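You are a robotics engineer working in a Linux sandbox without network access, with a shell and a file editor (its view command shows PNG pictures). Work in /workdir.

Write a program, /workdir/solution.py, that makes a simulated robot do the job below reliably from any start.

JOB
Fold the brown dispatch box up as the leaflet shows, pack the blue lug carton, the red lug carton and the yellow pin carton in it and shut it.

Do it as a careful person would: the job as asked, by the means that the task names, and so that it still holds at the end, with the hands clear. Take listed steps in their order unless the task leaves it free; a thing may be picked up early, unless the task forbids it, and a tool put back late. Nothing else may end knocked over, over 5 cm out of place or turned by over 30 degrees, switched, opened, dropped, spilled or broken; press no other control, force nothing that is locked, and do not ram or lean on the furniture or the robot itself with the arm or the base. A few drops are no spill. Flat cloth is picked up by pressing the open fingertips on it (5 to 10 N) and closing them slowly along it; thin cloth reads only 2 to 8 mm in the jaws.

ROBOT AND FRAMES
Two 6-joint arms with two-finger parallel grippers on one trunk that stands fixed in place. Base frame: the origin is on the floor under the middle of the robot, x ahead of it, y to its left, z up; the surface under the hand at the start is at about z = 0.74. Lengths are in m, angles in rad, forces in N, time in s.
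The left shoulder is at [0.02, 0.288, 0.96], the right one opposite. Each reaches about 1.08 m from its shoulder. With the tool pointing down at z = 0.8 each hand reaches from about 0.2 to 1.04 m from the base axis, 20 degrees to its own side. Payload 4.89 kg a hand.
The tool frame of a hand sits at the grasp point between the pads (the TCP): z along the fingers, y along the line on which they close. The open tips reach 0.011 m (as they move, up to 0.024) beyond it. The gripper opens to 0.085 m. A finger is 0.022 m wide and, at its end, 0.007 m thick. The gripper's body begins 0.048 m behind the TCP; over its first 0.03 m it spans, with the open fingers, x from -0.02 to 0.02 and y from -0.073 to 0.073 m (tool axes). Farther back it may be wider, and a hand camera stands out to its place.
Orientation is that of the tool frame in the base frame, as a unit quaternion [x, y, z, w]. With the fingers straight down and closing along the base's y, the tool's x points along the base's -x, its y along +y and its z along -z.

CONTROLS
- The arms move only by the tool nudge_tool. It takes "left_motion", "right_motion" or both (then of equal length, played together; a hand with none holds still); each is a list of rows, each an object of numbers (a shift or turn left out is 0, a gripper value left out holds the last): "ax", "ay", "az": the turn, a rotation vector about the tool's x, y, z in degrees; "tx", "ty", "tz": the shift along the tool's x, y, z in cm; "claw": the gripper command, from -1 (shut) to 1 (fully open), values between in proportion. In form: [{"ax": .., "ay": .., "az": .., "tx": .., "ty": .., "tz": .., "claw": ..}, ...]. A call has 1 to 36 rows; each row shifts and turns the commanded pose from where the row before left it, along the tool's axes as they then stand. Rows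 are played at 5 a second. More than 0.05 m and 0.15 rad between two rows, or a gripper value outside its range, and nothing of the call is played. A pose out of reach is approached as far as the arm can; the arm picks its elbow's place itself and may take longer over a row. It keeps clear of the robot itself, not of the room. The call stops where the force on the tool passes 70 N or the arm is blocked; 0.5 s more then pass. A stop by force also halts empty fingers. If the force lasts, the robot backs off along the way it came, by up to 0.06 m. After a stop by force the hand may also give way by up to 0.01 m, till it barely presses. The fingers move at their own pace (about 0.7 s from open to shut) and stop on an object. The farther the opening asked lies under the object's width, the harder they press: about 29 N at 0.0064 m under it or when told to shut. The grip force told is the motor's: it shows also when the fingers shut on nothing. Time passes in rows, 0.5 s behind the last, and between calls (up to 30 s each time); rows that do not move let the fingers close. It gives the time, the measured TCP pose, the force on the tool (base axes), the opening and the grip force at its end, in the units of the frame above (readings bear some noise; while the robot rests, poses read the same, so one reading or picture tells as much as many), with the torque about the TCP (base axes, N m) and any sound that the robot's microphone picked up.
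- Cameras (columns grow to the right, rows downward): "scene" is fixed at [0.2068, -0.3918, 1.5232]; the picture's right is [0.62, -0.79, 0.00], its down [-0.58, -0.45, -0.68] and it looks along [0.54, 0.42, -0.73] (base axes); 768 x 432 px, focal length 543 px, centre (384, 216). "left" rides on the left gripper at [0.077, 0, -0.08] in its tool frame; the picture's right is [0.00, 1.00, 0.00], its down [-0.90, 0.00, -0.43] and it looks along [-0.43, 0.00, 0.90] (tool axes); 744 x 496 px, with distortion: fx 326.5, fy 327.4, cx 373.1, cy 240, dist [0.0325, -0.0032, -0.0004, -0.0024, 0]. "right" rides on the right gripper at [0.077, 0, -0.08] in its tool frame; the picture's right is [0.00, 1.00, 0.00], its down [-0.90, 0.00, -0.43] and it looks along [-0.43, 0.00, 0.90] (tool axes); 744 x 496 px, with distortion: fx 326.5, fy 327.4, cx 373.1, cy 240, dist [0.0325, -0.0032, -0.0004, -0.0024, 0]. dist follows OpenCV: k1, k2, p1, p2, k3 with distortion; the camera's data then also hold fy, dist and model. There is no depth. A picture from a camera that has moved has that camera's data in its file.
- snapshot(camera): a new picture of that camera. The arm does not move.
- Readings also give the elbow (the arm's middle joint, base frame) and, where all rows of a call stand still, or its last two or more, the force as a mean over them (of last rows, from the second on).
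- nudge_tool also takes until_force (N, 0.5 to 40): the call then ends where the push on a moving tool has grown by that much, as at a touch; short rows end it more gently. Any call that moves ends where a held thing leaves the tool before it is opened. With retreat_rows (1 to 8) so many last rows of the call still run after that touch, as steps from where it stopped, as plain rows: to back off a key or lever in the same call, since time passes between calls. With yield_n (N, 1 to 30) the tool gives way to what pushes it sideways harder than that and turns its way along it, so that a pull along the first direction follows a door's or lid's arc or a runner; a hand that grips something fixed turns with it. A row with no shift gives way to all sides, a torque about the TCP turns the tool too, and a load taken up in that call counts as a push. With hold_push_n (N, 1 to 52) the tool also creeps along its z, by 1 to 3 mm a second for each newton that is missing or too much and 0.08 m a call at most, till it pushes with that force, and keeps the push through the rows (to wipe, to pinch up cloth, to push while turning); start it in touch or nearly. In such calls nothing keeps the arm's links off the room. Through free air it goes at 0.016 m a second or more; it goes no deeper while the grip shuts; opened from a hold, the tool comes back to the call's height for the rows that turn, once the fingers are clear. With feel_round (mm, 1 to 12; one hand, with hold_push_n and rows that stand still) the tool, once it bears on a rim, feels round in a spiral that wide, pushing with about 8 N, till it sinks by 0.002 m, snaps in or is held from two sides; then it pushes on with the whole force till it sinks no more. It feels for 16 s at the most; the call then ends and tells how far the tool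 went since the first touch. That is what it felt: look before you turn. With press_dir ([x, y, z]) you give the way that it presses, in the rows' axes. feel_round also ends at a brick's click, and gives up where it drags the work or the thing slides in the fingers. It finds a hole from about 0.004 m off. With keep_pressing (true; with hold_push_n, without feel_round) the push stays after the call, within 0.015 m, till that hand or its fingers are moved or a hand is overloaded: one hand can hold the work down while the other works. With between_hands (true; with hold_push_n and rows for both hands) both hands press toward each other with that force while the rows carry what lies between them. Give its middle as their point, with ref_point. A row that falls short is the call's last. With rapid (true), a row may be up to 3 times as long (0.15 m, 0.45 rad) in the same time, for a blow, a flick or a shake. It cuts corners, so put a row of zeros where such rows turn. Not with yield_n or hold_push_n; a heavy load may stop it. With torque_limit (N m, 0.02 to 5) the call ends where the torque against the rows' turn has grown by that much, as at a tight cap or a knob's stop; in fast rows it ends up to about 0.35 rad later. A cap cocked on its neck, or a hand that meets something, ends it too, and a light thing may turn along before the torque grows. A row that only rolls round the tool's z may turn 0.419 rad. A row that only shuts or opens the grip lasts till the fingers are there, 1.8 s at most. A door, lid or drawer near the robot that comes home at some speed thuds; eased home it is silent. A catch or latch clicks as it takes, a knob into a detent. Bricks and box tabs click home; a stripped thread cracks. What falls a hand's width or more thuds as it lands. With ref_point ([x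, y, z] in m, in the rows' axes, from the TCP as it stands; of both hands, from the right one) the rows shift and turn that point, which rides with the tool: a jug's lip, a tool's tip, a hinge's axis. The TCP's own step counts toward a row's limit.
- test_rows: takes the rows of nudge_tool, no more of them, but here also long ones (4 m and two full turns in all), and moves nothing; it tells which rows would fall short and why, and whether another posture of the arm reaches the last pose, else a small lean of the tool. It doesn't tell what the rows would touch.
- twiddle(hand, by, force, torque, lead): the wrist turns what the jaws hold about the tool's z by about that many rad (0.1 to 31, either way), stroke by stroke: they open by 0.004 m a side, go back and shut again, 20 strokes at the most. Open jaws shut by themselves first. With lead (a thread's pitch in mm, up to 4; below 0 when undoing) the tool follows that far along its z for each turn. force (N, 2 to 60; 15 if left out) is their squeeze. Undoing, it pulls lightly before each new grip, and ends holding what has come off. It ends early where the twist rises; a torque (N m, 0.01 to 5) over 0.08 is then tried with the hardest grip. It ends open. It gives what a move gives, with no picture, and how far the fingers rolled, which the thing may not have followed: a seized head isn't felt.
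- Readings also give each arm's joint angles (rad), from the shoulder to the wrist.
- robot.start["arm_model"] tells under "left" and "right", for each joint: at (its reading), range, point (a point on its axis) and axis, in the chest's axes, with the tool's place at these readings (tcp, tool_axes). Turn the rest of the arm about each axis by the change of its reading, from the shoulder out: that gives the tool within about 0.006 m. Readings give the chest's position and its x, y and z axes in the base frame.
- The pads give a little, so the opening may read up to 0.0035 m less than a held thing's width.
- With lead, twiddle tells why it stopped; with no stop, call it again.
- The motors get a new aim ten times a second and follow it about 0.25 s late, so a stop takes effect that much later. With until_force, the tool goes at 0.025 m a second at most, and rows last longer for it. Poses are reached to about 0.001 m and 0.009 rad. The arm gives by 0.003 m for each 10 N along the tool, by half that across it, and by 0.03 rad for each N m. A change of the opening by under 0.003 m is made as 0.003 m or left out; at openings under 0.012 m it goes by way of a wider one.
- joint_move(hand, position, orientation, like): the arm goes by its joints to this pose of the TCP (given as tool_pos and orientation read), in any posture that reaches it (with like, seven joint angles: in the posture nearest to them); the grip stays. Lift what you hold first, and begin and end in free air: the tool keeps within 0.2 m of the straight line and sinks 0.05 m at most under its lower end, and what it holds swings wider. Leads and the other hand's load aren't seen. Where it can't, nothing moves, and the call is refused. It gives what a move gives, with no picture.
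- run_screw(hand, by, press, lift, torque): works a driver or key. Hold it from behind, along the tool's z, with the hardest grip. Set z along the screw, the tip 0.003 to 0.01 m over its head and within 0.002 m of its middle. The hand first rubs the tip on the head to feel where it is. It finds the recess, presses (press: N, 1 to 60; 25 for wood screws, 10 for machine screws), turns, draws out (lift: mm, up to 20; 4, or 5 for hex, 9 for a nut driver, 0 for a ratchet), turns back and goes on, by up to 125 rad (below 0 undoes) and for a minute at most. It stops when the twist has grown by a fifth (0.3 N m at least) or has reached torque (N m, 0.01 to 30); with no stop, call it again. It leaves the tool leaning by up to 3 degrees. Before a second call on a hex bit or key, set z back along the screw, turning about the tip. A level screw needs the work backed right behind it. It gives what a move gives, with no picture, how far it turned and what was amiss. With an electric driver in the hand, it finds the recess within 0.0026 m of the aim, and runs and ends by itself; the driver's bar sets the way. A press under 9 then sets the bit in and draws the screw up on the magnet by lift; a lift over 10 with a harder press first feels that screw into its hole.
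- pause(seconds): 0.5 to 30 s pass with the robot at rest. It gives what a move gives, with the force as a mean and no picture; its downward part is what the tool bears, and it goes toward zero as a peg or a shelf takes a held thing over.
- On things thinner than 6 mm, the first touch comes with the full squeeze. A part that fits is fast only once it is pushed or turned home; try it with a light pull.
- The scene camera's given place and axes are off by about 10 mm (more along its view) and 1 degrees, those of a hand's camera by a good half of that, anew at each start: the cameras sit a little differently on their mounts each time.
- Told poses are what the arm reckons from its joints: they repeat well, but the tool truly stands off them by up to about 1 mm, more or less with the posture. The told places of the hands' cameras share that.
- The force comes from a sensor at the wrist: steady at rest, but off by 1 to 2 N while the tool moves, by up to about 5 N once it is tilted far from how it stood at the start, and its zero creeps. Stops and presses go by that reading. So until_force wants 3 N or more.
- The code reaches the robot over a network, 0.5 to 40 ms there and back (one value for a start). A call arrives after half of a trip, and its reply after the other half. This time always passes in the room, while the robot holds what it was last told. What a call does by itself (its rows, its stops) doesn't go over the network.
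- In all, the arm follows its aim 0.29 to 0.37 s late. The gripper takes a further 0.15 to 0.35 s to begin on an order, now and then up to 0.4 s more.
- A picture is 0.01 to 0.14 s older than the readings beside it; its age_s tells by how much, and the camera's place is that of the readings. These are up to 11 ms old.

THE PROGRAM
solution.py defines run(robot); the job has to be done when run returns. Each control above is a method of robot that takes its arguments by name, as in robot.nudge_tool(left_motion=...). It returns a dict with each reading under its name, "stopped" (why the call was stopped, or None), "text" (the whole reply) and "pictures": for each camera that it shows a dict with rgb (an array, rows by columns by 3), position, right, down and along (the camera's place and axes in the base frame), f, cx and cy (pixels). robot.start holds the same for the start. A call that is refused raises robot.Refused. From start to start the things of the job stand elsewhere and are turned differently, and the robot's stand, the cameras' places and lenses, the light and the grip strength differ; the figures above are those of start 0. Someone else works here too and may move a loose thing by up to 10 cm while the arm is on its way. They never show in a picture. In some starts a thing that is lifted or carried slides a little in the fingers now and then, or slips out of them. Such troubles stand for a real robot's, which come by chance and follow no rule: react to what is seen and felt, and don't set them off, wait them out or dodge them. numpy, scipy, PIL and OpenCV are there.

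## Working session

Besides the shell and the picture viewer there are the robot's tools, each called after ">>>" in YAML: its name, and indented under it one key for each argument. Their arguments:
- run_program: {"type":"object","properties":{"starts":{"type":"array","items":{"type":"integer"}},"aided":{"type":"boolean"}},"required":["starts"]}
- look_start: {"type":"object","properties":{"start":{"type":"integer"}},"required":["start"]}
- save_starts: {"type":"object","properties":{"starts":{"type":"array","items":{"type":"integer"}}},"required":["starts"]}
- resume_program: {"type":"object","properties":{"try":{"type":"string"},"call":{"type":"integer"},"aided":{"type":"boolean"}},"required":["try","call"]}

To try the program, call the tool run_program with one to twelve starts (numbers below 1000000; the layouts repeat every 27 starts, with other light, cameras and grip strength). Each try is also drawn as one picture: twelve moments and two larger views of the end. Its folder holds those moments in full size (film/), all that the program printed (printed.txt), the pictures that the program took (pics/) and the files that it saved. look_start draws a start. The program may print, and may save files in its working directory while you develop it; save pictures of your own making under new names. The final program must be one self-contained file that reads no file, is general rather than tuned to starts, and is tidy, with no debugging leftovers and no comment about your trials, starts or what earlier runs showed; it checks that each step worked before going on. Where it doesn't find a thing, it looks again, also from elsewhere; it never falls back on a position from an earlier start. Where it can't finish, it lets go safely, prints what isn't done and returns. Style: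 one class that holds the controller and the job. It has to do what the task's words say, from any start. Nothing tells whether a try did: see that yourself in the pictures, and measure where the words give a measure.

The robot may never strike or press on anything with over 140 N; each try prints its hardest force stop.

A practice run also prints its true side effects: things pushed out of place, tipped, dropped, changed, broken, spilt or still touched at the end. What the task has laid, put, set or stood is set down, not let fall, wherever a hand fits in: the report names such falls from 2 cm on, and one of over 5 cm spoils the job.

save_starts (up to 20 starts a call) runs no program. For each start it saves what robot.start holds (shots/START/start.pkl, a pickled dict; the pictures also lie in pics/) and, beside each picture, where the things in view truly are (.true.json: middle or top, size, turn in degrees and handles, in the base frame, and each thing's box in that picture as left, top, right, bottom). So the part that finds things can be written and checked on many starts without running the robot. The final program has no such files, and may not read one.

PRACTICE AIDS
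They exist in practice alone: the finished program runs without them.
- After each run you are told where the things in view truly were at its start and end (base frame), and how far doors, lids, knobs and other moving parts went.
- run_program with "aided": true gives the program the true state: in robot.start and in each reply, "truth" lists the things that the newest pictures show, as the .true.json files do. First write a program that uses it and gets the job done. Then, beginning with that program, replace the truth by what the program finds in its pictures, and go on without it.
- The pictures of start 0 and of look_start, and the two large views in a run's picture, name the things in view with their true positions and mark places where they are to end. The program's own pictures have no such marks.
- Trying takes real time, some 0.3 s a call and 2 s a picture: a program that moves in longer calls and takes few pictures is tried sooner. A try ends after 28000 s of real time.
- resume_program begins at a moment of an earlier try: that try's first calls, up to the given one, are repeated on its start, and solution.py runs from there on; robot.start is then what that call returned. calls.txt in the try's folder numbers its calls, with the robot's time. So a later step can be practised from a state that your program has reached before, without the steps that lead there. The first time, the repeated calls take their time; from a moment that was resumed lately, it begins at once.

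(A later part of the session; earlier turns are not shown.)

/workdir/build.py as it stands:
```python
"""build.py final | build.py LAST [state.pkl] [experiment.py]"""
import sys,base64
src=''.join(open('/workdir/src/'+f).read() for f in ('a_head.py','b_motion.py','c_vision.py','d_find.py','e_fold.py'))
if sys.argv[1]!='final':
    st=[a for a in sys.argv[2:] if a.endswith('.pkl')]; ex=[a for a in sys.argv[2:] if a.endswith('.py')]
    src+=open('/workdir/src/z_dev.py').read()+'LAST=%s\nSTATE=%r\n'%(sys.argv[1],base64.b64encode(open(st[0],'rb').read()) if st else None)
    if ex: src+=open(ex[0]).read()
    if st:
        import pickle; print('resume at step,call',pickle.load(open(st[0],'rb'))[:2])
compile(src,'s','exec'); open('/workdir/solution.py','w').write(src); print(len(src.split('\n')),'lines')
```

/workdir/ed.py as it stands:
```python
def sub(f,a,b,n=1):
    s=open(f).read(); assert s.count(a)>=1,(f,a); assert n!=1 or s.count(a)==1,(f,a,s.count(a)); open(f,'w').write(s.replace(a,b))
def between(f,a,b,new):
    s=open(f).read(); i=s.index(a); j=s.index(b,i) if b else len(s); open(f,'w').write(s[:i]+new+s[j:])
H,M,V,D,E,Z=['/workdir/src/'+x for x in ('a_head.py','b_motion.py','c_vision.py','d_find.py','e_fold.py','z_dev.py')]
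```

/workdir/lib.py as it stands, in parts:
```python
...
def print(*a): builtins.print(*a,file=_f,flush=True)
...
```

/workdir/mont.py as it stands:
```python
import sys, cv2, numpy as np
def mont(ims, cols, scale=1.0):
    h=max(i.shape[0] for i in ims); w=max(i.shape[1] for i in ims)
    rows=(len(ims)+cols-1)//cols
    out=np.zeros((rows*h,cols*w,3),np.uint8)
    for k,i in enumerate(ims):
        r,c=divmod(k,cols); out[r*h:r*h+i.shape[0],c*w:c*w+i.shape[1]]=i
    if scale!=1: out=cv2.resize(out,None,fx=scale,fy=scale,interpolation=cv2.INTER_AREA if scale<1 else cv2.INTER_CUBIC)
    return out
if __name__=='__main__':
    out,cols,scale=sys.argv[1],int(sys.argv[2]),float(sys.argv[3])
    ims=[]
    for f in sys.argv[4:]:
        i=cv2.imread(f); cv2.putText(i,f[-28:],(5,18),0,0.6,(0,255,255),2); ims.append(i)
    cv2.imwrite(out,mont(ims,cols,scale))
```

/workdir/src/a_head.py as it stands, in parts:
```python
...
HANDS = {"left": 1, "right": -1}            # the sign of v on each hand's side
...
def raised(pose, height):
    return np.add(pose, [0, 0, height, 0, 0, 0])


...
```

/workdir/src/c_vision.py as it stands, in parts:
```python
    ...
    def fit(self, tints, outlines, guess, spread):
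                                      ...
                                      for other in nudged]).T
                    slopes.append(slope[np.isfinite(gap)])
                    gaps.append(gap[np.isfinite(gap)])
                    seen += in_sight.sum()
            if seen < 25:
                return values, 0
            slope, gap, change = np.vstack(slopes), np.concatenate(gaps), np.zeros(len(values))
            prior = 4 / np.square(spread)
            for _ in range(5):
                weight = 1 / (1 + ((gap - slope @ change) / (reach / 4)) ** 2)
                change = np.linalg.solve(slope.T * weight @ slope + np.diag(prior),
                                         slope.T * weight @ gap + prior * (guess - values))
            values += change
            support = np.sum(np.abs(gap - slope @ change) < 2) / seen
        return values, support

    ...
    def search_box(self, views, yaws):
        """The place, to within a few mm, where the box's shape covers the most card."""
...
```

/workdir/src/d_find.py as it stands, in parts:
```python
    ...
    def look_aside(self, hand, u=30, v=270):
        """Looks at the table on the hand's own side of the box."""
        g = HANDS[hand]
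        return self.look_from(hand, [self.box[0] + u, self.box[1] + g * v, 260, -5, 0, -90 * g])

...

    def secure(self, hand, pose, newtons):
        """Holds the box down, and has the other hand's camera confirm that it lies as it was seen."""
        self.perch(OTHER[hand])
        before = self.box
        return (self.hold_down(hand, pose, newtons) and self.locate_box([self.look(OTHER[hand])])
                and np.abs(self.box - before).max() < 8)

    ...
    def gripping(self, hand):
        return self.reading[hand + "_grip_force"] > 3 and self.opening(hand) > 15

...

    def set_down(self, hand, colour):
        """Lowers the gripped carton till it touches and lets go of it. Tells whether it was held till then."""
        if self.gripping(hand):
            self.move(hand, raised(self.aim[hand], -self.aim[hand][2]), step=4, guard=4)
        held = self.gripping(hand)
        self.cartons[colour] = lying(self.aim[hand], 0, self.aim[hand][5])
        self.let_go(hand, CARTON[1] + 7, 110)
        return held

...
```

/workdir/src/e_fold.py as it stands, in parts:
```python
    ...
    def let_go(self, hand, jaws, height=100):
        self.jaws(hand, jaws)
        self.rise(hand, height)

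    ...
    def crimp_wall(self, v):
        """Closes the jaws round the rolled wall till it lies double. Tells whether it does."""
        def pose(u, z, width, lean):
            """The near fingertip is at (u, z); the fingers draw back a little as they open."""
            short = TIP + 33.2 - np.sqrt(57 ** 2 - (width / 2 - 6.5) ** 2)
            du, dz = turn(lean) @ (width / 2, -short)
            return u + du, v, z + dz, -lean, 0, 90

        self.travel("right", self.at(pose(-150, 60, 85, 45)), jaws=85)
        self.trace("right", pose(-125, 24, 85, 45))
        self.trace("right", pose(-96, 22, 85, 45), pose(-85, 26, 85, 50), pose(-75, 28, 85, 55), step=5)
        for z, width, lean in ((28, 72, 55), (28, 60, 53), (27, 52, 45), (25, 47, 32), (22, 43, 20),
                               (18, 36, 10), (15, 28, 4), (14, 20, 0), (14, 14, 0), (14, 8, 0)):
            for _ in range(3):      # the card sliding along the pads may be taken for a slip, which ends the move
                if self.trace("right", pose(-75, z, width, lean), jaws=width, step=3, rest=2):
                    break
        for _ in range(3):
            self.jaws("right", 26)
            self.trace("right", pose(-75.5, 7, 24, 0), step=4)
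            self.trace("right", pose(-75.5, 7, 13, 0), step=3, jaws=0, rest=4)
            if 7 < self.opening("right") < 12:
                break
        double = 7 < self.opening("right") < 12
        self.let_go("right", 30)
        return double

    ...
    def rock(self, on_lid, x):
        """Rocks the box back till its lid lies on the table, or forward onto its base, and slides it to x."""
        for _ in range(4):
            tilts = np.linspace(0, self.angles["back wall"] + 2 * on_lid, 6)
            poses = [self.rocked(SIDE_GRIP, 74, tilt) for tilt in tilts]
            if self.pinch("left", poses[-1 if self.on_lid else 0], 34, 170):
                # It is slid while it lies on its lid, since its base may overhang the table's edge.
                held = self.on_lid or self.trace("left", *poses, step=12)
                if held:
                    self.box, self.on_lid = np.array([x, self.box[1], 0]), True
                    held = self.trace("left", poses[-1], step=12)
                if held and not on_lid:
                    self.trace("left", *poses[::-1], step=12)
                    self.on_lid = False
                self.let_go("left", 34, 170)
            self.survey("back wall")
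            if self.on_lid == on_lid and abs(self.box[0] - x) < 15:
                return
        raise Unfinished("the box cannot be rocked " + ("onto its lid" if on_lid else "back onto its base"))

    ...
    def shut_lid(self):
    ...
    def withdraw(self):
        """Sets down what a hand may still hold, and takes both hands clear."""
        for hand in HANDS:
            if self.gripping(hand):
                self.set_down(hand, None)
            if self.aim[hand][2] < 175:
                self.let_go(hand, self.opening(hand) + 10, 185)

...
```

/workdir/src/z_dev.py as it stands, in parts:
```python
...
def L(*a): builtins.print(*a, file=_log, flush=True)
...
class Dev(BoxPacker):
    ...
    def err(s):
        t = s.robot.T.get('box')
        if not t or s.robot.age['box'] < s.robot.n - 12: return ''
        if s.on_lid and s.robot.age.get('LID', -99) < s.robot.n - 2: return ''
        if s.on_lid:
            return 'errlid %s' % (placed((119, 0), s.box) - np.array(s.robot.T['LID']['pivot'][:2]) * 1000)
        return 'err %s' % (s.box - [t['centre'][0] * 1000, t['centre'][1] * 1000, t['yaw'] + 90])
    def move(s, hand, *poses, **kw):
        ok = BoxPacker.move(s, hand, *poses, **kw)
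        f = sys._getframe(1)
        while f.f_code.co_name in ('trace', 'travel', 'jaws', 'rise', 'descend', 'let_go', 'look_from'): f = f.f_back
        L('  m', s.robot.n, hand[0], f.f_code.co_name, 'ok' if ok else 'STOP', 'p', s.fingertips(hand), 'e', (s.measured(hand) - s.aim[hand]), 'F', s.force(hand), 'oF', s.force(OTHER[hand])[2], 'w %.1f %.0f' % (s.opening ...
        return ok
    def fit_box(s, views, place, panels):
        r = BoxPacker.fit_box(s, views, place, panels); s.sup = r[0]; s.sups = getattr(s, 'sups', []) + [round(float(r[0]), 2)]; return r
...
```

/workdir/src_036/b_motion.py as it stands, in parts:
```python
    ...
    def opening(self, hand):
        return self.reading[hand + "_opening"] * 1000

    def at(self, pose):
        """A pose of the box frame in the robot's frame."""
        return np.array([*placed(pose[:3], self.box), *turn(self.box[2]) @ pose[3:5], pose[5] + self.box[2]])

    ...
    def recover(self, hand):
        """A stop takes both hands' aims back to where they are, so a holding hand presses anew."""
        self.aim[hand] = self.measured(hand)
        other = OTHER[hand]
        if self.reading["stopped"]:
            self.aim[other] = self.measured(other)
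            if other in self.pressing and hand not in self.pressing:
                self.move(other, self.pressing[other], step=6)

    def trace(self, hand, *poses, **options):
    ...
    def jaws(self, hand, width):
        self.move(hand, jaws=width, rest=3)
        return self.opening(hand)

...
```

```bash
cd /workdir && for d in runs/04[245]_*; do echo -n "$(basename $d): "; awk '/^STEP 5/,/^STEP 6/' $d/log.txt | grep -E "crimp_wall|recover" | sed 's/  */ /g' | python3 -c "
import sys,re
o=[]
for l in sys.stdin:
    if 'recover' in l: o.append('R' if ' ok ' in l else 'RSTOP'); continue
    w=re.search(r' w ([0-9.]+) (\d+)',l); iw=re.search(r'IW=(\d+)',l)
    if float(w.group(1))<31: o.append(('S' if 'STOP' in l else '')+'%.0f/%s/%s'%(float(w.group(1)),w.group(2),iw and iw.group(1)))
print(' '.join(o))"; done
```

```text
042_start15: R R S29/3/44 28/1/46 22/8/57 21/22/62 21/21/65 26/1/60 26/1/60 9/26/109 30/0/99 30/0/98
042_start17: 28/7/43 22/5/56 21/19/61 21/19/62 26/2/54 26/2/58 18/24/90 27/1/87 26/2/76 9/22/109 30/0/99 30/0/99
042_start20: 27/3/45 22/7/57 20/25/62 20/24/64 26/1/58 26/1/61 9/31/109 30/0/100 30/0/99
042_start9: R R R S29/2/44 28/1/46 22/5/56 R S21/15/62 21/16/62 20/24/65 26/0/62 26/1/60 10/24/109 30/0/98 30/0/98
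044_start0: R S27/3/50 27/3/50 22/6/59 20/23/67 18/28/81 27/1/72 26/0/69 9/29/109 30/0/100 30/0/99
044_start16: R R 28/3/47 22/4/60 20/24/70 17/28/85 26/1/76 26/1/74 9/30/109 30/0/100 30/0/100
044_start18: R R R S29/2/48 28/1/48 22/5/59 21/18/64 21/17/66 26/1/58 26/1/61 11/20/108 30/0/98 30/0/98
044_start22: R 30/5/46 22/6/57 21/19/61 21/19/62 26/1/56 26/1/59 9/21/109 30/0/99 30/0/98
044_start26: R S28/2/48 28/2/48 22/7/59 21/20/63 19/28/73 26/1/65 26/1/64 9/34/109 30/0/100 30/0/99
044_start5: R R S29/3/43 28/1/45 23/7/57 21/23/62 20/27/66 26/2/61 26/1/61 9/29/109 30/0/99 30/0/99
044_start6: R R R S28/2/46 28/2/46 22/5/59 21/22/64 20/20/70 27/1/64 27/1/61 9/26/108 30/0/99 30/0/99
044_start7: R S29/1/46 29/2/47 22/6/58 21/22/62 21/21/66 27/1/60 27/1/61 9/26/109 30/0/98 30/0/98
045_start1: RSTOP S28/1/47 29/2/48 22/5/60 22/20/62 21/19/63 27/1/56 28/4/56 22/20/77 27/1/68 28/2/64 19/19/87 26/1/79 27/3/72 18/20/90 30/1/78 30/0/47 R 29/1/70 20/3/76 18/9/81 15/19/94 26/1/84 26/0/79 9/22/108 30/0/100 30/0/100
045_start10: R S28/5/43 27/3/45 22/6/57 20/21/61 20/32/67 26/1/60 26/1/61 9/34/109 30/0/100 30/0/99
045_start11: R S29/2/41 29/1/44 22/7/57 21/25/61 20/30/66 27/2/60 27/1/60 9/31/109 30/0/100 30/0/99
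045_start12: 28/4/44 23/9/56 21/24/61 20/32/71 26/1/65 26/1/62 9/27/109 30/0/99 30/0/99
045_start13: R R S29/4/43 28/1/46 22/5/60 20/24/72 16/35/90 26/2/83 26/1/76 9/44/109 30/0/100 30/0/100
045_start2: R R S29/2/44 29/1/45 23/8/57 21/26/64 20/28/73 26/1/66 26/1/65 9/33/109 30/0/100 30/0/99
045_start4: R 28/2/44 22/7/57 21/23/62 20/25/70 27/2/64 26/1/63 9/29/109 30/0/100 30/0/99
045_start8: R S28/6/42 28/3/44 22/6/57 20/23/62 19/36/70 26/1/62 26/0/60 9/41/108 30/0/100 30/0/100
```

```bash
cd /workdir && cp -r src src_045 && python3 - <<'E'
from ed import *
sub(M,'''            if other in self.pressing and hand not in self.pressing:
                self.move(other, self.pressing[other], step=6)
''','''            for _ in range(4 if other in self.pressing and hand not in self.pressing else 0):
                if self.move(other, self.pressing[other], step=6):
                    break
''')
sub(E,'''        for _ in range(3):
            self.jaws("right", 26)''','''        for _ in range(5):
            self.jaws("right", 26)''')
sub(E,'''                if held and not on_lid:
                    self.trace("left", *poses[::-1], step=12)
                    self.on_lid = False
                self.let_go("left", 34, 170)
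''','''                if held and not on_lid:
                    held, self.on_lid = self.trace("left", *poses[::-1], step=12), False
                self.let_go("left", 34, 170)
                if not held:
                    self.locate_slipped_box()
''')
sub(D,'''    def secure(self''','''    def locate_slipped_box(self):
        """Looks where the box has come to rest, and whether on its base or on its lid."""
        views, found = [self.look_aside(hand, 0, 170) for hand in HANDS], []
        for on_lid in (False, True):
            self.on_lid = on_lid
            support, place, _ = self.fit_box(views, self.search_box(views, self.box[2] + np.arange(-30, 31, 3)), ())
            found.append((support, on_lid, place))
        _, self.on_lid, self.box = max(found)

    def secure(self''')
# tidy set_down / withdraw
sub(D,'''    def set_down(self, hand, colour):
        """Lowers the gripped carton till it touches and lets go of it. Tells whether it was held till then."""
        if self.gripping(hand):
            self.move(hand, raised(self.aim[hand], -self.aim[hand][2]), step=4, guard=4)
        held = self.gripping(hand)
''','''    def lower(self, hand):
        """Lowers the gripped carton till it touches. Tells whether it is still held."""
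        if self.gripping(hand):
            self.move(hand, raised(self.aim[hand], -self.aim[hand][2]), step=4, guard=4)
        return self.gripping(hand)

    def set_down(self, hand, colour):
        """Sets the gripped carton down and lets go of it. Tells whether it was held till then."""
        held = self.lower(hand)
''')
sub(E,'''            if self.gripping(hand):
                self.set_down(hand, None)
            if self.aim[hand][2] < 175:
                self.let_go(hand, self.opening(hand) + 10, 185)''','''            if self.lower(hand) or self.aim[hand][2] < 175:
                self.let_go(hand, min(self.opening(hand) + 10, 85), 185)''')
E
cat x_drop.py; cat > x_rock.py <<'E'
def experiment(d):
    # lose the grip on purpose at several moments of rocking
    plan = [0.35, 0.75, 'slide', None, None, 0.25, 0.7, None, None, None]
    orig = d.trace
    def trace(hand, *poses, **kw):
        if sys._getframe(1).f_code.co_name == 'rock' and plan:
            p = plan[0]
            if len(poses) > 1 and isinstance(p, float):
                plan.pop(0)
                orig(hand, np.array(poses[0]) + p * (np.array(poses[-1]) - poses[0]), **kw); L('UNF drop at', p); d.jaws(hand, 34); return False
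            if len(poses) == 1 and p == 'slide':
                plan.pop(0)
                d.move(hand, (d.aim[hand] + d.at(poses[0])) / 2, **kw); L('UNF drop slide'); d.jaws(hand, 34); return False
        return orig(hand, *poses, **kw)
    d.trace = trace
    ls = d.locate_slipped_box
    def l2():
        d.sups = []; ls(); L('UNF slipped', d.sups, d.on_lid, d.box, d.err())
    d.locate_slipped_box = l2
    d.rock(True, max(d.edge - 30, min(d.box[0], 540)))
    plan[:] = [0.25, 0.7]
    d.rock(False, max(d.edge + 105, 600))
    L('END')
E
python3 build.py 9 runs/045_start8/state7.pkl x_rock.py
```

```text
def experiment(d):
    drops={'blue':[(-84,51),(-104,51)],'red':[(-80,51),(-90,51)],'yellow':[(76,51),(108,51)]}
    orig=d.carry
    def carry(hand,colour,*route):
        if len(route)==2 and drops[colour] and route[0][2]<80:
            v,z=drops[colour].pop(0)
            if not orig(hand,colour,route[0],d.slot(colour,55,v),d.slot(colour,z,v)): return False
            d.jaws(hand,60); L('DROPPED',colour); return False
        return orig(hand,colour,*route)
    d.carry=carry
    for _ in range(2):
        try: d.pack(); break
        except Unfinished as e: L('UNFINISHED',e)
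resume at step,call (7, 258)
1268 lines
```

>>> resume_program:
  try: "045_start8"
  call: 258
  aided: true

```text
start 8: the program ran to its end; ended at 716 s after 87 calls; force stops 0; side effects: none; picture: runs/046_start8/film.png
truly, at the start (base frame, m): brown dispatch box middle [0.65, -0.023, 0.741], turned -99.0 degrees; blue lug carton middle [0.608, -0.232, 0.752], turned -145.0 degrees; brown dispatch box inside top [0.651, -0.023, 0.743], turned -99.0 degrees; red lug carton middle [0.729, -0.243, 0.752], turned 49.0 degrees; yellow pin carton middle [0.679, 0.216, 0.752], turned 59.0 degrees; brown dispatch box right side middle [0.631, -0.14, 0.741], turned to 0.0 degrees (shut 90.0, open 0.0); brown dispatch box right front ear middle [0.533, -0.125, 0.741], turned to -0.0 degrees (shut 90.0, open 0.0); brown dispatch box left front ear middle [0.57, 0.11, 0.741], turned to -0.0 degrees (shut 90.0, open 0.0); brown dispatch box left side middle [0.668, 0.095, 0.741], turned to 0.0 degrees (shut 90.0, open 0.0); brown dispatch box right back ear middle [0.726, -0.155, 0.741], turned to 0.0 degrees (shut 90.0, open 0.0); brown dispatch box left back ear middle [0.763, 0.08, 0.741], turned to 0.0 degrees (shut 90.0, open 0.0); brown dispatch box front wall middle [0.554, -0.007, 0.741], turned to -0.0 degrees (shut 90.0, open 0.0); brown dispatch box wall top middle [0.529, -0.003, 0.741], turned to -0.0 degrees (shut 90.0, open 0.0); brown dispatch box inner wall middle [0.503, 0.001, 0.741], turned to -0.0 degrees (shut 90.0, open 0.0); brown dispatch box right lid wing middle [0.821, -0.16, 0.741], turned to 0.0 degrees (shut 90.0, open 0.0); brown dispatch box back wall middle [0.745, -0.038, 0.741], turned to -0.0 degrees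 (shut 90.0, open 0.0)
truly, at the end (base frame, m): brown dispatch box middle [0.605, -0.022, 0.741], turned -90.0 degrees; blue lug carton middle [0.597, -0.268, 0.752], turned -145.0 degrees; brown dispatch box inside top [0.607, -0.022, 0.743], turned -90.0 degrees; red lug carton middle [0.713, -0.279, 0.752], turned 49.0 degrees; yellow pin carton middle [0.679, 0.216, 0.752], turned 59.0 degrees; brown dispatch box right side middle [0.605, -0.118, 0.764], turned to 91.5 degrees (shut 90.0, open 0.0); brown dispatch box left side middle [0.605, 0.074, 0.764], turned to 90.6 degrees (shut 90.0, open 0.0); brown dispatch box right back ear middle [0.676, -0.092, 0.763], turned to 90.0 degrees (shut 90.0, open 0.0); brown dispatch box left back ear middle [0.675, 0.049, 0.764], turned to 90.0 degrees (shut 90.0, open 0.0); brown dispatch box right lid wing middle [0.772, -0.131, 0.814], turned to 1.4 degrees (shut 90.0, open 0.0); brown dispatch box left lid wing middle [0.771, 0.088, 0.813], turned to 0.2 degrees (shut 90.0, open 0.0); brown dispatch box wall top middle [0.534, -0.022, 0.787], turned to 86.7 degrees (shut 90.0, open 0.0); brown dispatch box lid middle [0.769, -0.022, 0.811], turned to -0.4 degrees (shut 90.0, open 0.0); brown dispatch box inner wall middle [0.538, -0.022, 0.765], turned to 92.3 degrees (shut 90.0, open 0.0); brown dispatch box back wall middle [0.697, -0.022, 0.755], turned to 38.0 degrees (shut 90.0, open 0.0); brown dispatch box front wall middle [0.531, -0.022, 0.764], turned to 89.4 degrees (shut 90.0, open 0.0)
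truly, parts that move: brown dispatch box right side turns from 90 (shut) to 0 (open) degrees: 0 at the start, 0 to 156.1 on the way, 91.5 at the end; brown dispatch box right front ear turns from 90 (shut) to 0 (open) degrees: -0 at the start, -64.1 to 153.1 on the way, 89.6 at the end; brown dispatch box left front ear turns from 90 (shut) to 0 (open) degrees: -0 at the start, -65.7 to 152.6 on the way, 89.6 at the end; brown dispatch box left side turns from 90 (shut) to 0 (open) degrees: 0 at the start, 0 to 156.6 on the way, 90.6 at the end; brown dispatch box right back ear turns from 90 (shut) to 0 (open) degrees: 0 at the start, -64.1 to 152.7 on the way, 90 at the end; brown dispatch box left back ear turns from 90 (shut) to 0 (open) degrees: 0 at the start, -65.6 to 152.3 on the way, 90 at the end; brown dispatch box front wall turns from 90 (shut) to 0 (open) degrees: -0 at the start, -0 to 90.7 on the way, 89.4 at the end; brown dispatch box wall top turns from 90 (shut) to 0 (open) degrees: -0 at the start, -0 to 99 on the way, 86.7 at the end
```

```bash
cd /workdir && W=150 ./lg 046 "UNF|^ box|END|>>" | sed 's/  */ /g'
```

```text
== 046_start8
UNF drop at 0.35
UNF slipped [0.96, 0.29] False [647.9 -23.2 -0.1] err [ 0.9 -0.2 -0.1]
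 box 274 2 True [0.89] [647.3 -22.4 -0.3] err [ 0.3 0.6 -0.3] {'BW': 40} | IW=92 LBE=90 LFE=90 LS=91 RBE=90 RFE=90 RS=92 RW=1 WT=87
UNF drop at 0.75
UNF slipped [0.29, 0.71] True [654.5 -22.1 0. ] 
 box 290 2 False [0.46, 0.45] [654.5 -22.1 0. ] LIDDOWN {'BW': 40} | BW=38 FW=89 IW=92 LBE=90 LFE=90 LS=91 RBE=90 RFE=90 RS=92 RW=1 WT=87
 box 294 2 True [0.71, 0.71] [654.5 -22.1 0.1] LIDDOWN {'BW': 29} | FW=89 IW=92 LBE=90 LFE=90 LS=91 RBE=90 RFE=90 RS=92 RW=1 WT=87
UNF drop slide
UNF slipped [0.24, 0.72] True [597.4 -21.5 0.2] 
 box 310 2 False [0.47, 0.48] [597.4 -21.5 0.2] LIDDOWN {'BW': 29} | BW=37 FW=89 IW=92 LBE=90 LFE=90 LS=91 RBE=90 RFE=90 RS=92 WT=87
 box 314 2 True [0.71, 0.71] [597.1 -21.4 0.2] LIDDOWN {'BW': 29} | FW=89 IW=92 LBE=90 LFE=90 LS=91 RBE=90 RFE=90 RS=92 RW=1 WT=87
 box 324 2 False [0.44, 0.42] [540. -21.4 0. ] LIDDOWN {'BW': 29} | BW=37 FW=89 IW=92 LBE=90 LFE=90 LS=91 RBE=90 RFE=90 RS=92 WT=87
 box 328 2 True [0.71, 0.71] [540.1 -22.7 0.2] LIDDOWN {'BW': 28} | FW=89 IW=92 LBE=90 LFE=90 LS=91 RBE=90 RFE=90 RS=92 RW=1 WT=87
UNF drop at 0.25
UNF slipped [0.99, 0.67] False [606.5 -22.8 0.2] err [ 1.5 -0.8 0.2]
 box 345 2 True [0.91] [605.4 -21.9 0.1] err [0.4 0.1 0.1] {'BW': 38} | IW=92 LBE=90 LFE=90 LS=91 RBE=90 RFE=90 RS=92 RW=1 WT=87
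END
```

```bash
cd /workdir && ls runs/046_start8/pics | grep png | tr '\n' ' '; W=170 ./lg 046 "UNF|rock" | sed 's/  */ /g; s/ e \[[^]]*\]//' | cut -c1-110 | sed -n 8,40p
```

```text
302_right.png 313_left.png 315_right.png 318_left.png 319_right.png 330_left.png 332_right.png 335_left.png 336_right.png 338_left.png 340_right.png 350_left.png 353_right.png 356_left.png 357_right.png 359_left.png 361_right.png 370_left.png 371_right.png 373_left.png 376_right.png 387_left.png 389_right.png 392_left.png 393_right.png  m 278 l rock ok p [12.5 96.8 62.1] F [-0.7 -0.2 -1. ] oF -0.2 w 2.7 35 BW=38 FW=89 IW=92 LBE=90 LFE=90 LS=91 
UNF drop at 0.75
 m 279 l rock ok p [12.6 96.9 62. ] F [-0.7 -0.2 -0.4] oF -0.2 w 34.0 0 BW=38 FW=89 IW=92 LBE=90 LFE=90 LS=91 
 m 280 l rock ok p [12.6 96.9 62. ] F [-0.4 -0.1 -0.7] oF -0.1 w 34.0 0 BW=38 FW=89 IW=92 LBE=90 LFE=90 LS=91 
 m 281 l rock ok p [ 12. 96.9 170.3] F [-0.2 0.1 -0.9] oF -0.1 w 34.0 0 BW=38 FW=89 IW=92 LBE=90 LFE=90 LS=91 
UNF slipped [0.29, 0.71] True [654.5 -22.1 0. ] 
 m 298 l rock ok p [65.6 97.3 65. ] F [ 0.5 -0.3 -0.6] oF -0.5 w 2.7 35 BW=38 FW=89 IW=92 LBE=90 LFE=90 LS=91 
UNF drop slide
 m 299 l rock ok p [65.6 97.3 65. ] F [ 0.2 -0.3 -0.2] oF -0.4 w 34.0 0 BW=37 FW=89 IW=92 LBE=90 LFE=90 LS=91 
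 m 300 l rock ok p [65.6 97.3 65. ] F [ 0.1 -0.2 -0.6] oF -0.5 w 34.0 0 BW=37 FW=89 IW=92 LBE=90 LFE=90 LS=91 
 m 301 l rock ok p [ 65.9 96.7 169.6] F [-0.6 -0.2 -0.8] oF -0.6 w 34.0 0 BW=37 FW=89 IW=92 LBE=90 LFE=90 LS=9
UNF slipped [0.24, 0.72] True [597.4 -21.5 0.2] 
 m 318 l rock ok p [ 8.9 95.3 64.6] F [0.2 0.2 0. ] oF -0.6 w 2.7 35 BW=37 FW=89 IW=92 LBE=90 LFE=90 LS=91 RBE
 m 319 l rock ok p [ 8.7 95.4 64.5] F [0.3 0.3 0. ] oF -0.6 w 34.0 0 BW=37 FW=89 IW=92 LBE=90 LFE=90 LS=91 RBE
 m 320 l rock ok p [ 8.8 96.1 169.5] F [-0.3 0. -0.7] oF -0.4 w 34.0 0 BW=37 FW=89 IW=92 LBE=90 LFE=90 LS=91 R
 m 332 l rock ok p [ 5.4 96.9 61.4] F [-0.7 -0.4 -0.8] oF -0.4 w 2.7 36 BW=37 FW=89 IW=92 LBE=90 LFE=90 LS=91 
 m 333 l rock ok p [ 1.1 96.4 52.3] F [-0.2 -0.5 0.9] oF -0.9 w 2.7 36 BW=36 FW=89 IW=92 LBE=90 LFE=90 LS=91 R
UNF drop at 0.25
 m 334 l rock ok p [ 0.9 96.6 51.5] F [-0.1 0.2 0. ] oF -0.9 w 34.0 0 BW=38 FW=89 IW=92 LBE=90 LFE=90 LS=91 RB
 m 335 l rock ok p [ 0.9 96.6 51.5] F [ 0. -0.1 -0.1] oF -0.6 w 34.0 0 BW=38 FW=89 IW=92 LBE=90 LFE=90 LS=91 R
 m 336 l rock ok p [ 0.8 96.8 169.8] F [-0.1 0.1 -0.7] oF -0.6 w 34.0 0 BW=38 FW=89 IW=92 LBE=90 LFE=90 LS=91 
UNF slipped [0.99, 0.67] False [606.5 -22.8 0.2] err [ 1.5 -0.8 0.2]
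```

View /workdir/runs/046_start8/film.png

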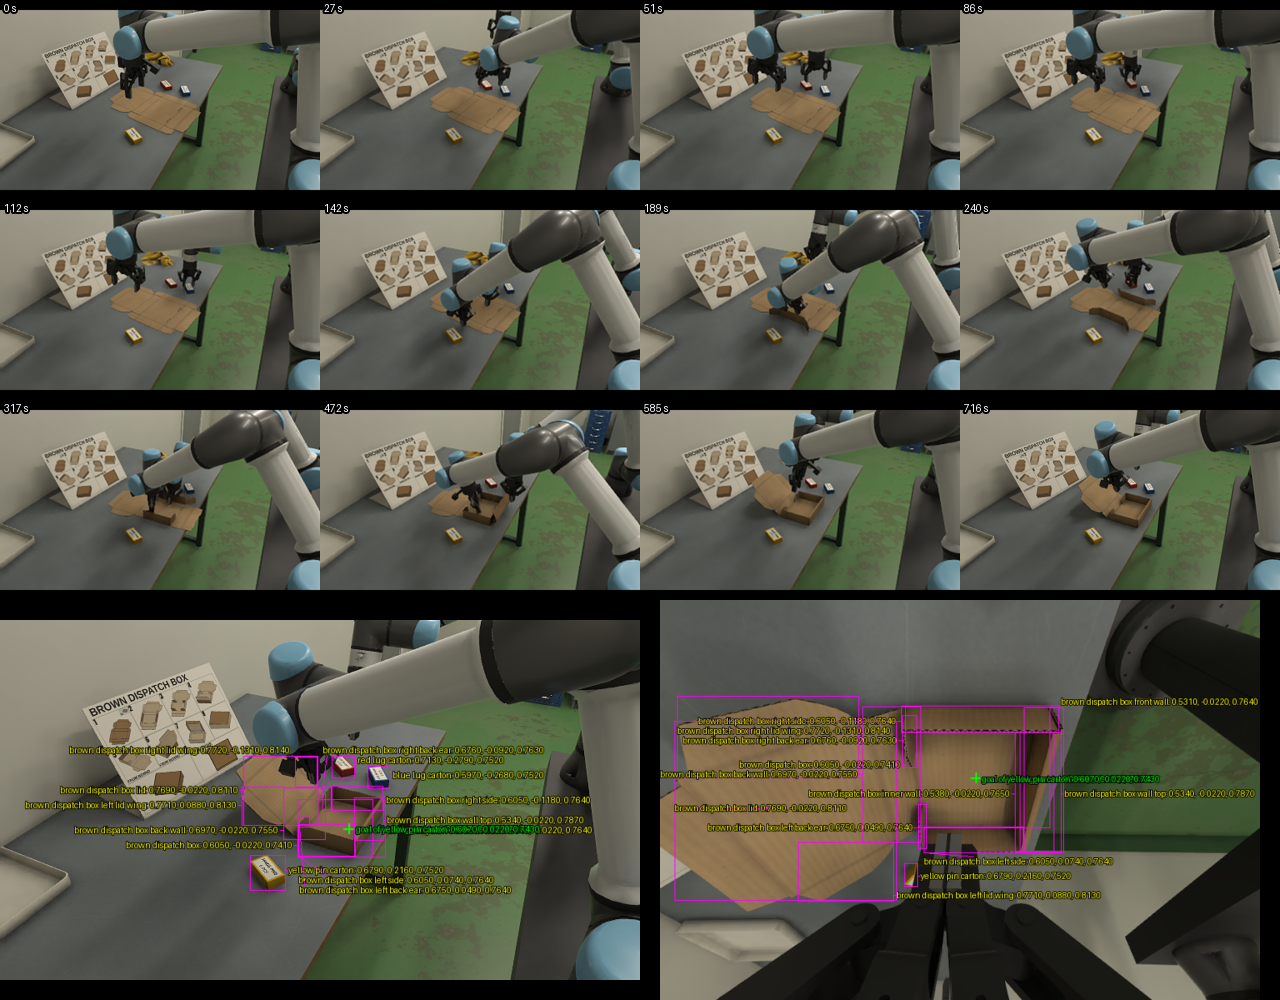

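```bash
cd /workdir && python3 mont.py v/a.png 2 0.7 runs/046_start8/pics/335_left.png runs/046_start8/pics/336_right.png runs/046_start8/pics/338_left.png runs/046_start8/pics/340_right.png; grep LIDDOWN runs/045_start8/log.txt | cut -c1-120
```

```text
 box 269 2 True [0.99] [542.1 -22.    0.3] LIDDOWN  {'BW': 42} | BW=41 FW=89 IW=92 LBE=90 LFE=90 LS=91 RBE=90 RFE=90 RS=
 box 276 1 True [1.0] [542.  -23.1   0.5] LIDDOWN errlid [ 0.  -1.1] {} | BW=41 FW=89 IW=92 LBE=90 LFE=90 LS=91 RBE=90 R
 box 293 2 True [0.94] [542.5 -21.7   0.2] LIDDOWN  {'LW': 95} | BW=41 FW=89 IW=92 LBE=90 LFE=90 LS=91 LW=93 RBE=90 RFE=
 box 300 1 True [0.98] [542.9 -20.9  -0. ] LIDDOWN errlid [0.9 0. ] {} | BW=41 FW=89 IW=92 LBE=90 LW=93 RBE=90 RFE=90 RS
 box 317 2 True [0.99] [542.2 -21.6   0.1] LIDDOWN  {'RW': 95} | BW=41 FW=89 IW=92 LBE=90 LFE=90 LS=91 RBE=90 RFE=90 RS=
 box 324 1 True [0.99] [542.6 -20.8  -0. ] LIDDOWN errlid [0.6 0.1] {} | BW=41 FW=89 LBE=90 LW=93 RBE=90 RFE=90 RS=92 RW
 box 341 2 True [0.98] [539.2 -17.9  -1. ] LIDDOWN  {'FLAP': 47} | BW=40 FW=89 IW=92 LBE=90 LFE=90 LS=91 RBE=90 RFE=90 R
```

View /workdir/v/a.png

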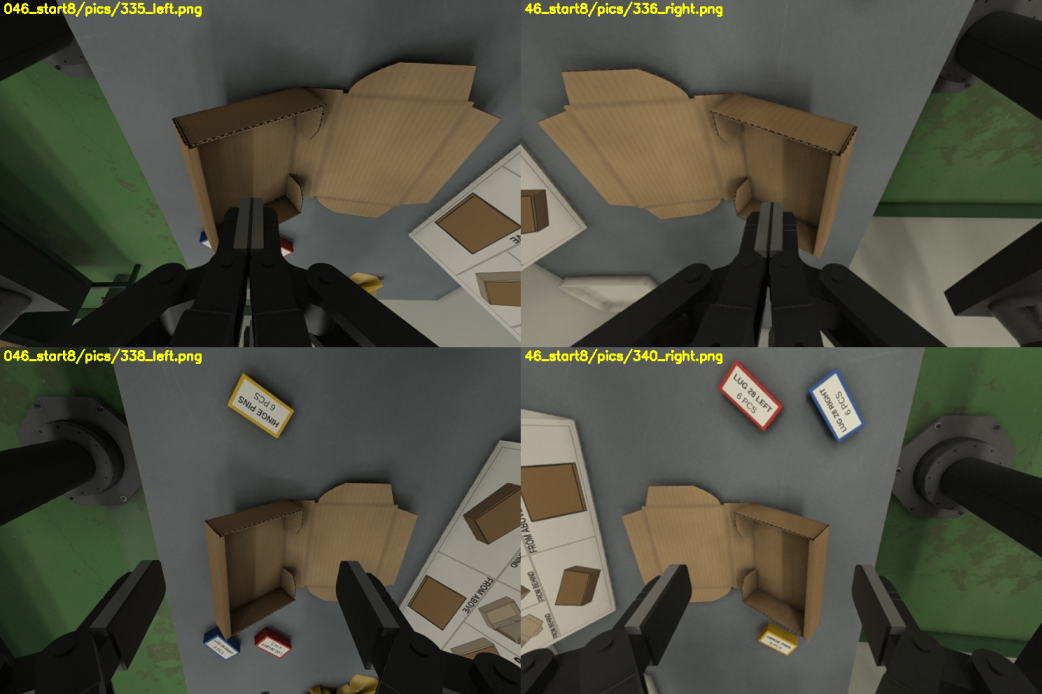

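```bash
cd /workdir && cat > x_lid.py <<'E'
def experiment(d):
    plan = [1, 2]
    orig = d.press_lid
    def press(last, v):
        if plan:
            k = plan.pop(0); L('UNF skip press', k)
            if k == 2:
                d.trace("right", np.add(last, (-14, 0, 2, 0, 0, 0)), np.add(last, (-14, 0, 40, 0, 0, 0)), step=10)
            else:
                d.trace("right", np.add(last, (-50, 0, 10, 0, 0, 0)), step=10)
            return False
        return orig(last, v)
    d.press_lid = press
    try: d.shut_lid()
    except Unfinished as e: L('UNFINISHED', e)
    d.withdraw()
    L('END')
E
python3 build.py 9 runs/045_start8/state9.pkl x_lid.py
```

```text
resume at step,call (9, 460)
1262 lines
```

>>> resume_program:
  try: "045_start8"
  call: 460
  aided: true

```text
start 8: the program ran to its end; ended at 1061 s after 79 calls; force stops 0; side effects: red lug carton was let fall 3 cm into its place; picture: runs/047_start8/film.png
truly, at the start (base frame, m): brown dispatch box middle [0.65, -0.023, 0.741], turned -99.0 degrees; blue lug carton middle [0.608, -0.232, 0.752], turned -145.0 degrees; brown dispatch box inside top [0.651, -0.023, 0.743], turned -99.0 degrees; red lug carton middle [0.729, -0.243, 0.752], turned 49.0 degrees; yellow pin carton middle [0.679, 0.216, 0.752], turned 59.0 degrees; brown dispatch box right side middle [0.631, -0.14, 0.741], turned to 0.0 degrees (shut 90.0, open 0.0); brown dispatch box right front ear middle [0.533, -0.125, 0.741], turned to -0.0 degrees (shut 90.0, open 0.0); brown dispatch box left front ear middle [0.57, 0.11, 0.741], turned to -0.0 degrees (shut 90.0, open 0.0); brown dispatch box left side middle [0.668, 0.095, 0.741], turned to 0.0 degrees (shut 90.0, open 0.0); brown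 dispatch box right back ear middle [0.726, -0.155, 0.741], turned to 0.0 degrees (shut 90.0, open 0.0); brown dispatch box left back ear middle [0.763, 0.08, 0.741], turned to 0.0 degrees (shut 90.0, open 0.0); brown dispatch box front wall middle [0.554, -0.007, 0.741], turned to -0.0 degrees (shut 90.0, open 0.0); brown dispatch box wall top middle [0.529, -0.003, 0.741], turned to -0.0 degrees (shut 90.0, open 0.0); brown dispatch box inner wall middle [0.503, 0.001, 0.741], turned to -0.0 degrees (shut 90.0, open 0.0); brown dispatch box right lid wing middle [0.821, -0.16, 0.741], turned to 0.0 degrees (shut 90.0, open 0.0); brown dispatch box back wall middle [0.745, -0.038, 0.741], turned to -0.0 degrees (shut 90.0, open 0.0)
truly, at the end (base frame, m): red lug carton middle [0.58, -0.183, 0.752], turned 1.0 degrees; brown dispatch box left lid wing middle [0.606, 0.077, 0.766], turned to 90.7 degrees (shut 90.0, open 0.0); brown dispatch box right lid wing middle [0.613, -0.106, 0.766], turned to 89.5 degrees (shut 90.0, open 0.0); brown dispatch box left side middle [0.601, 0.082, 0.764], turned to 90.8 degrees (shut 90.0, open 0.0); brown dispatch box right side middle [0.608, -0.11, 0.764], turned to 91.5 degrees (shut 90.0, open 0.0); brown dispatch box lid middle [0.612, -0.014, 0.783], turned to 95.3 degrees (shut 90.0, open 0.0); brown dispatch box wall top middle [0.534, -0.017, 0.787], turned to 87.6 degrees (shut 90.0, open 0.0); brown dispatch box back wall middle [0.68, -0.012, 0.764], turned to 87.4 degrees (shut 90.0, open 0.0); brown dispatch box inner wall middle [0.537, -0.017, 0.765], turned to 92.0 degrees (shut 90.0, open 0.0); brown dispatch box lid flap middle [0.542, -0.017, 0.762], turned to 83.7 degrees (shut 90.0, open 0.0); brown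 dispatch box front wall middle [0.53, -0.017, 0.764], turned to 89.4 degrees (shut 90.0, open 0.0)
truly, parts that move: brown dispatch box right side turns from 90 (shut) to 0 (open) degrees: 0 at the start, 0 to 91.5 on the way, 91.5 at the end; brown dispatch box right front ear turns from 90 (shut) to 0 (open) degrees: -0 at the start, -0 to -0 on the way, -0 at the end; brown dispatch box left front ear turns from 90 (shut) to 0 (open) degrees: -0 at the start, -0 to -0 on the way, -0 at the end; brown dispatch box left side turns from 90 (shut) to 0 (open) degrees: 0 at the start, 0 to 91.3 on the way, 90.8 at the end; brown dispatch box right back ear turns from 90 (shut) to 0 (open) degrees: 0 at the start, 0 to 90 on the way, 89.5 at the end; brown dispatch box left back ear turns from 90 (shut) to 0 (open) degrees: 0 at the start, 0 to 90 on the way, 89.4 at the end; brown dispatch box front wall turns from 90 (shut) to 0 (open) degrees: -0 at the start, -0 to 90 on the way, 89.4 at the end; brown dispatch box wall top turns from 90 (shut) to 0 (open) degrees: -0 at the start, -0 to 87.6 on the way, 87.6 at the end
```

```bash
cd /workdir && W=250 ./lg 047 "UNF|^ box|END|>>|swing|press" | sed 's/  */ /g; s/ e \[[^]]*\]//; s/[LR][BF]E=[0-9]* //g; s/[LR]S=[0-9]* //g; s/[FI]W=[0-9]* //g' | cut -c1-140
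```

```text
== 047_start8
 box 463 2 True [0.9] [601.7 -18.5 0.2] err [ 0.7 -1.5 0.2] {'BW': 38, 'LID': -1} | BW=38 LW=93 RW=92 WT=87
 box 469 1 True [0.96] [602.7 -16.9 0.1] err [1.7 0.1 0.1] {} | BW=38 LW=93 RW=92 WT=87
 m 470 r swing_lid ok p [ 254. -119.7 161.1] F [-1.4 0.3 -0.3] oF 12.3 w 0.0 32 BW=38 FLAP=48 LW=93 RW=92 WT=87
 m 471 r swing_lid ok p [254. -25.2 172.1] F [-0.8 0.1 -0.4] oF 12.4 w 0.0 34 BW=38 FLAP=48 LW=93 RW=92 WT=87
 m 472 r swing_lid ok p [254.4 -25. 95.5] F [-0.5 0.1 0.3] oF 12.6 w 0.0 32 BW=38 FLAP=48 LW=93 RW=92 WT=87
 m 473 r swing_lid ok p [ 55.3 -25.8 165.6] F [ 0.1 0.3 -0.5] oF 12.2 w 0.0 31 BW=91 FLAP=48 LID=13 LW=93 RW=92 WT=87
 m 474 r swing_lid ok p [-59.5 -25.8 106. ] F [-0.9 0.9 -0.2] oF 12.0 w 0.0 32 BW=90 FLAP=48 LID=64 LW=93 RW=92 WT=87
 m 475 r swing_lid ok p [-68.1 -25.8 52.5] F [-6. 0.8 1.2] oF 11.8 w 0.0 31 BW=86 FLAP=100 LID=84 LW=91 RW=90 WT=87
UNF skip press 1
 m 476 r press ok p [-116.5 -26.5 62.9] F [-1. 0.8 -0.9] oF 11.9 w 0.0 33 BW=86 FLAP=91 LID=84 LW=91 RW=90 WT=87
 box 482 2 True [0.94] [606.5 -15.7 2.2] err [ 1.5 -0.7 0.2] {'BW': 87, 'LID': 84} | BW=86 FLAP=91 LID=84 LW=91 RW=90 WT=87
 box 484 2 True [0.9] [603.6 -16.3 2.2] err [-1.4 -1.3 0.2] {'BW': 82, 'LID': 89} | BW=86 FLAP=91 LID=84 LW=91 RW=90 WT=87
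 box 490 1 True [0.9] [606. -14.4 2. ] err [1. 0.6 0. ] {} | BW=86 FLAP=91 LID=84 LW=91 RW=90 WT=87
 m 491 r swing_lid ok p [ -26.2 -120.1 125. ] F [-1.2 0.3 -0.5] oF 12.5 w 0.0 33 BW=86 FLAP=91 LID=83 LW=91 RW=90 WT=87
 m 492 r swing_lid ok p [-26.9 -25.2 126.6] F [-1.3 0.4 -1. ] oF 12.4 w 0.0 33 BW=86 FLAP=91 LID=83 LW=91 RW=90 WT=87
 m 493 r swing_lid ok p [-27.5 -24.8 53.3] F [-1.9 0.5 0.9] oF 12.3 w 0.0 31 BW=87 FLAP=88 LID=90 LW=91 RW=90 WT=87
 m 494 r swing_lid ok p [ 60.6 -25.2 129.3] F [-1.4 0.8 -1. ] oF 12.5 w 0.0 33 BW=87 FLAP=88 LID=91 LW=91 RW=90 WT=87
 m 495 r swing_lid ok p [-59.9 -24.6 106.3] F [-0.7 0.6 -0.7] oF 12.5 w 0.0 33 BW=87 FLAP=88 LID=91 LW=91 RW=90 WT=87
 m 496 r swing_lid ok p [-67. -25.2 52.8] F [-1.1 0.6 -0.1] oF 12.4 w 0.0 33 BW=87 FLAP=88 LID=91 LW=91 RW=90 WT=87
UNF skip press 2
 m 497 r press ok p [-81.4 -25.3 91.8] F [-1.1 0.7 -1.1] oF 12.6 w 0.0 33 BW=87 FLAP=88 LID=91 LW=91 RW=90 WT=87
 box 503 2 True [0.86] [606. -16. 2.2] err [ 1. -1. 0.2] {'BW': 87, 'LID': 91} | BW=87 FLAP=88 LID=91 LW=91 RW=90 WT=87
 box 505 2 True [0.9] [606.6 -15.9 2.2] err [ 1.6 -0.9 0.2] {'BW': 88, 'LID': 90} | BW=87 FLAP=88 LID=91 LW=91 RW=90 WT=87
 box 511 1 True [0.95] [606.2 -13.9 2. ] err [1.2 1.1 0. ] {} | BW=87 FLAP=88 LID=91 LW=91 RW=90 WT=87
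 m 512 r swing_lid ok p [ -32.6 -119.9 109.1] F [-1. 0.7 -1. ] oF 12.2 w 0.0 33 BW=87 FLAP=88 LID=91 LW=91 RW=90 WT=87
 m 513 r swing_lid ok p [-33.5 -25. 109. ] F [-1.2 0.6 -0.7] oF 12.1 w 0.0 33 BW=87 FLAP=88 LID=91 LW=91 RW=90 WT=87
 >> 514 ['touch']
 m 515 r swing_lid STOP p [-33.1 -25.4 43.2] F [-1. 1. -0.2] oF 12.7 w 0.0 31 BW=87 FLAP=84 LID=95 LW=91 RW=90 WT=87
 m 516 r swing_lid ok p [-32. -25.2 109.6] F [-1.1 0.9 -0.9] oF 13.2 w 0.0 33 BW=87 FLAP=84 LID=95 LW=91 RW=90 WT=88
 box 521 2 True [0.86] [607. -15.6 2.2] err [ 2. -0.6 0.2] {'BW': 89, 'LID': 91} | BW=87 FLAP=84 LID=95 LW=91 RW=90 WT=88
 box 523 2 True [0.87] [606.7 -15.7 2.2] err [ 1.7 -0.7 0.2] {'BW': 89, 'LID': 91} | BW=87 FLAP=84 LID=95 LW=91 RW=90 WT=88
 box 529 1 True [0.94] [606.6 -13.9 2. ] err [1.6 1.1 0. ] {} | BW=87 FLAP=84 LID=95 LW=91 RW=90 WT=88
 m 530 r swing_lid ok p [ -32.8 -120.4 105.4] F [-1.2 0.7 -1. ] oF 13.0 w 0.0 33 BW=87 FLAP=84 LID=95 LW=91 RW=90 WT=88
 m 531 r swing_lid ok p [-34. -25.3 106.7] F [-1.2 0.7 -0.7] oF 12.8 w 0.0 34 BW=87 FLAP=84 LID=95 LW=91 RW=90 WT=88
 >> 532 ['touch']
 m 533 r swing_lid STOP p [-33.2 -24.8 43.5] F [-1.1 1. 0. ] oF 13.2 w 0.0 31 BW=87 FLAP=84 LID=95 LW=91 RW=90 WT=88
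 m 534 r swing_lid ok p [-32.9 -24.5 105.6] F [-1.3 0.9 -1.2] oF 13.0 w 0.0 33 BW=87 FLAP=84 LID=95 LW=91 RW=90 WT=88
 box 539 2 True [0.86] [606.3 -15.8 2.2] err [ 1.3 -0.8 0.2] {'BW': 88, 'LID': 92} | BW=87 FLAP=84 LID=95 LW=91 RW=90 WT=88
UNFINISHED the lid does not stay shut
END
```

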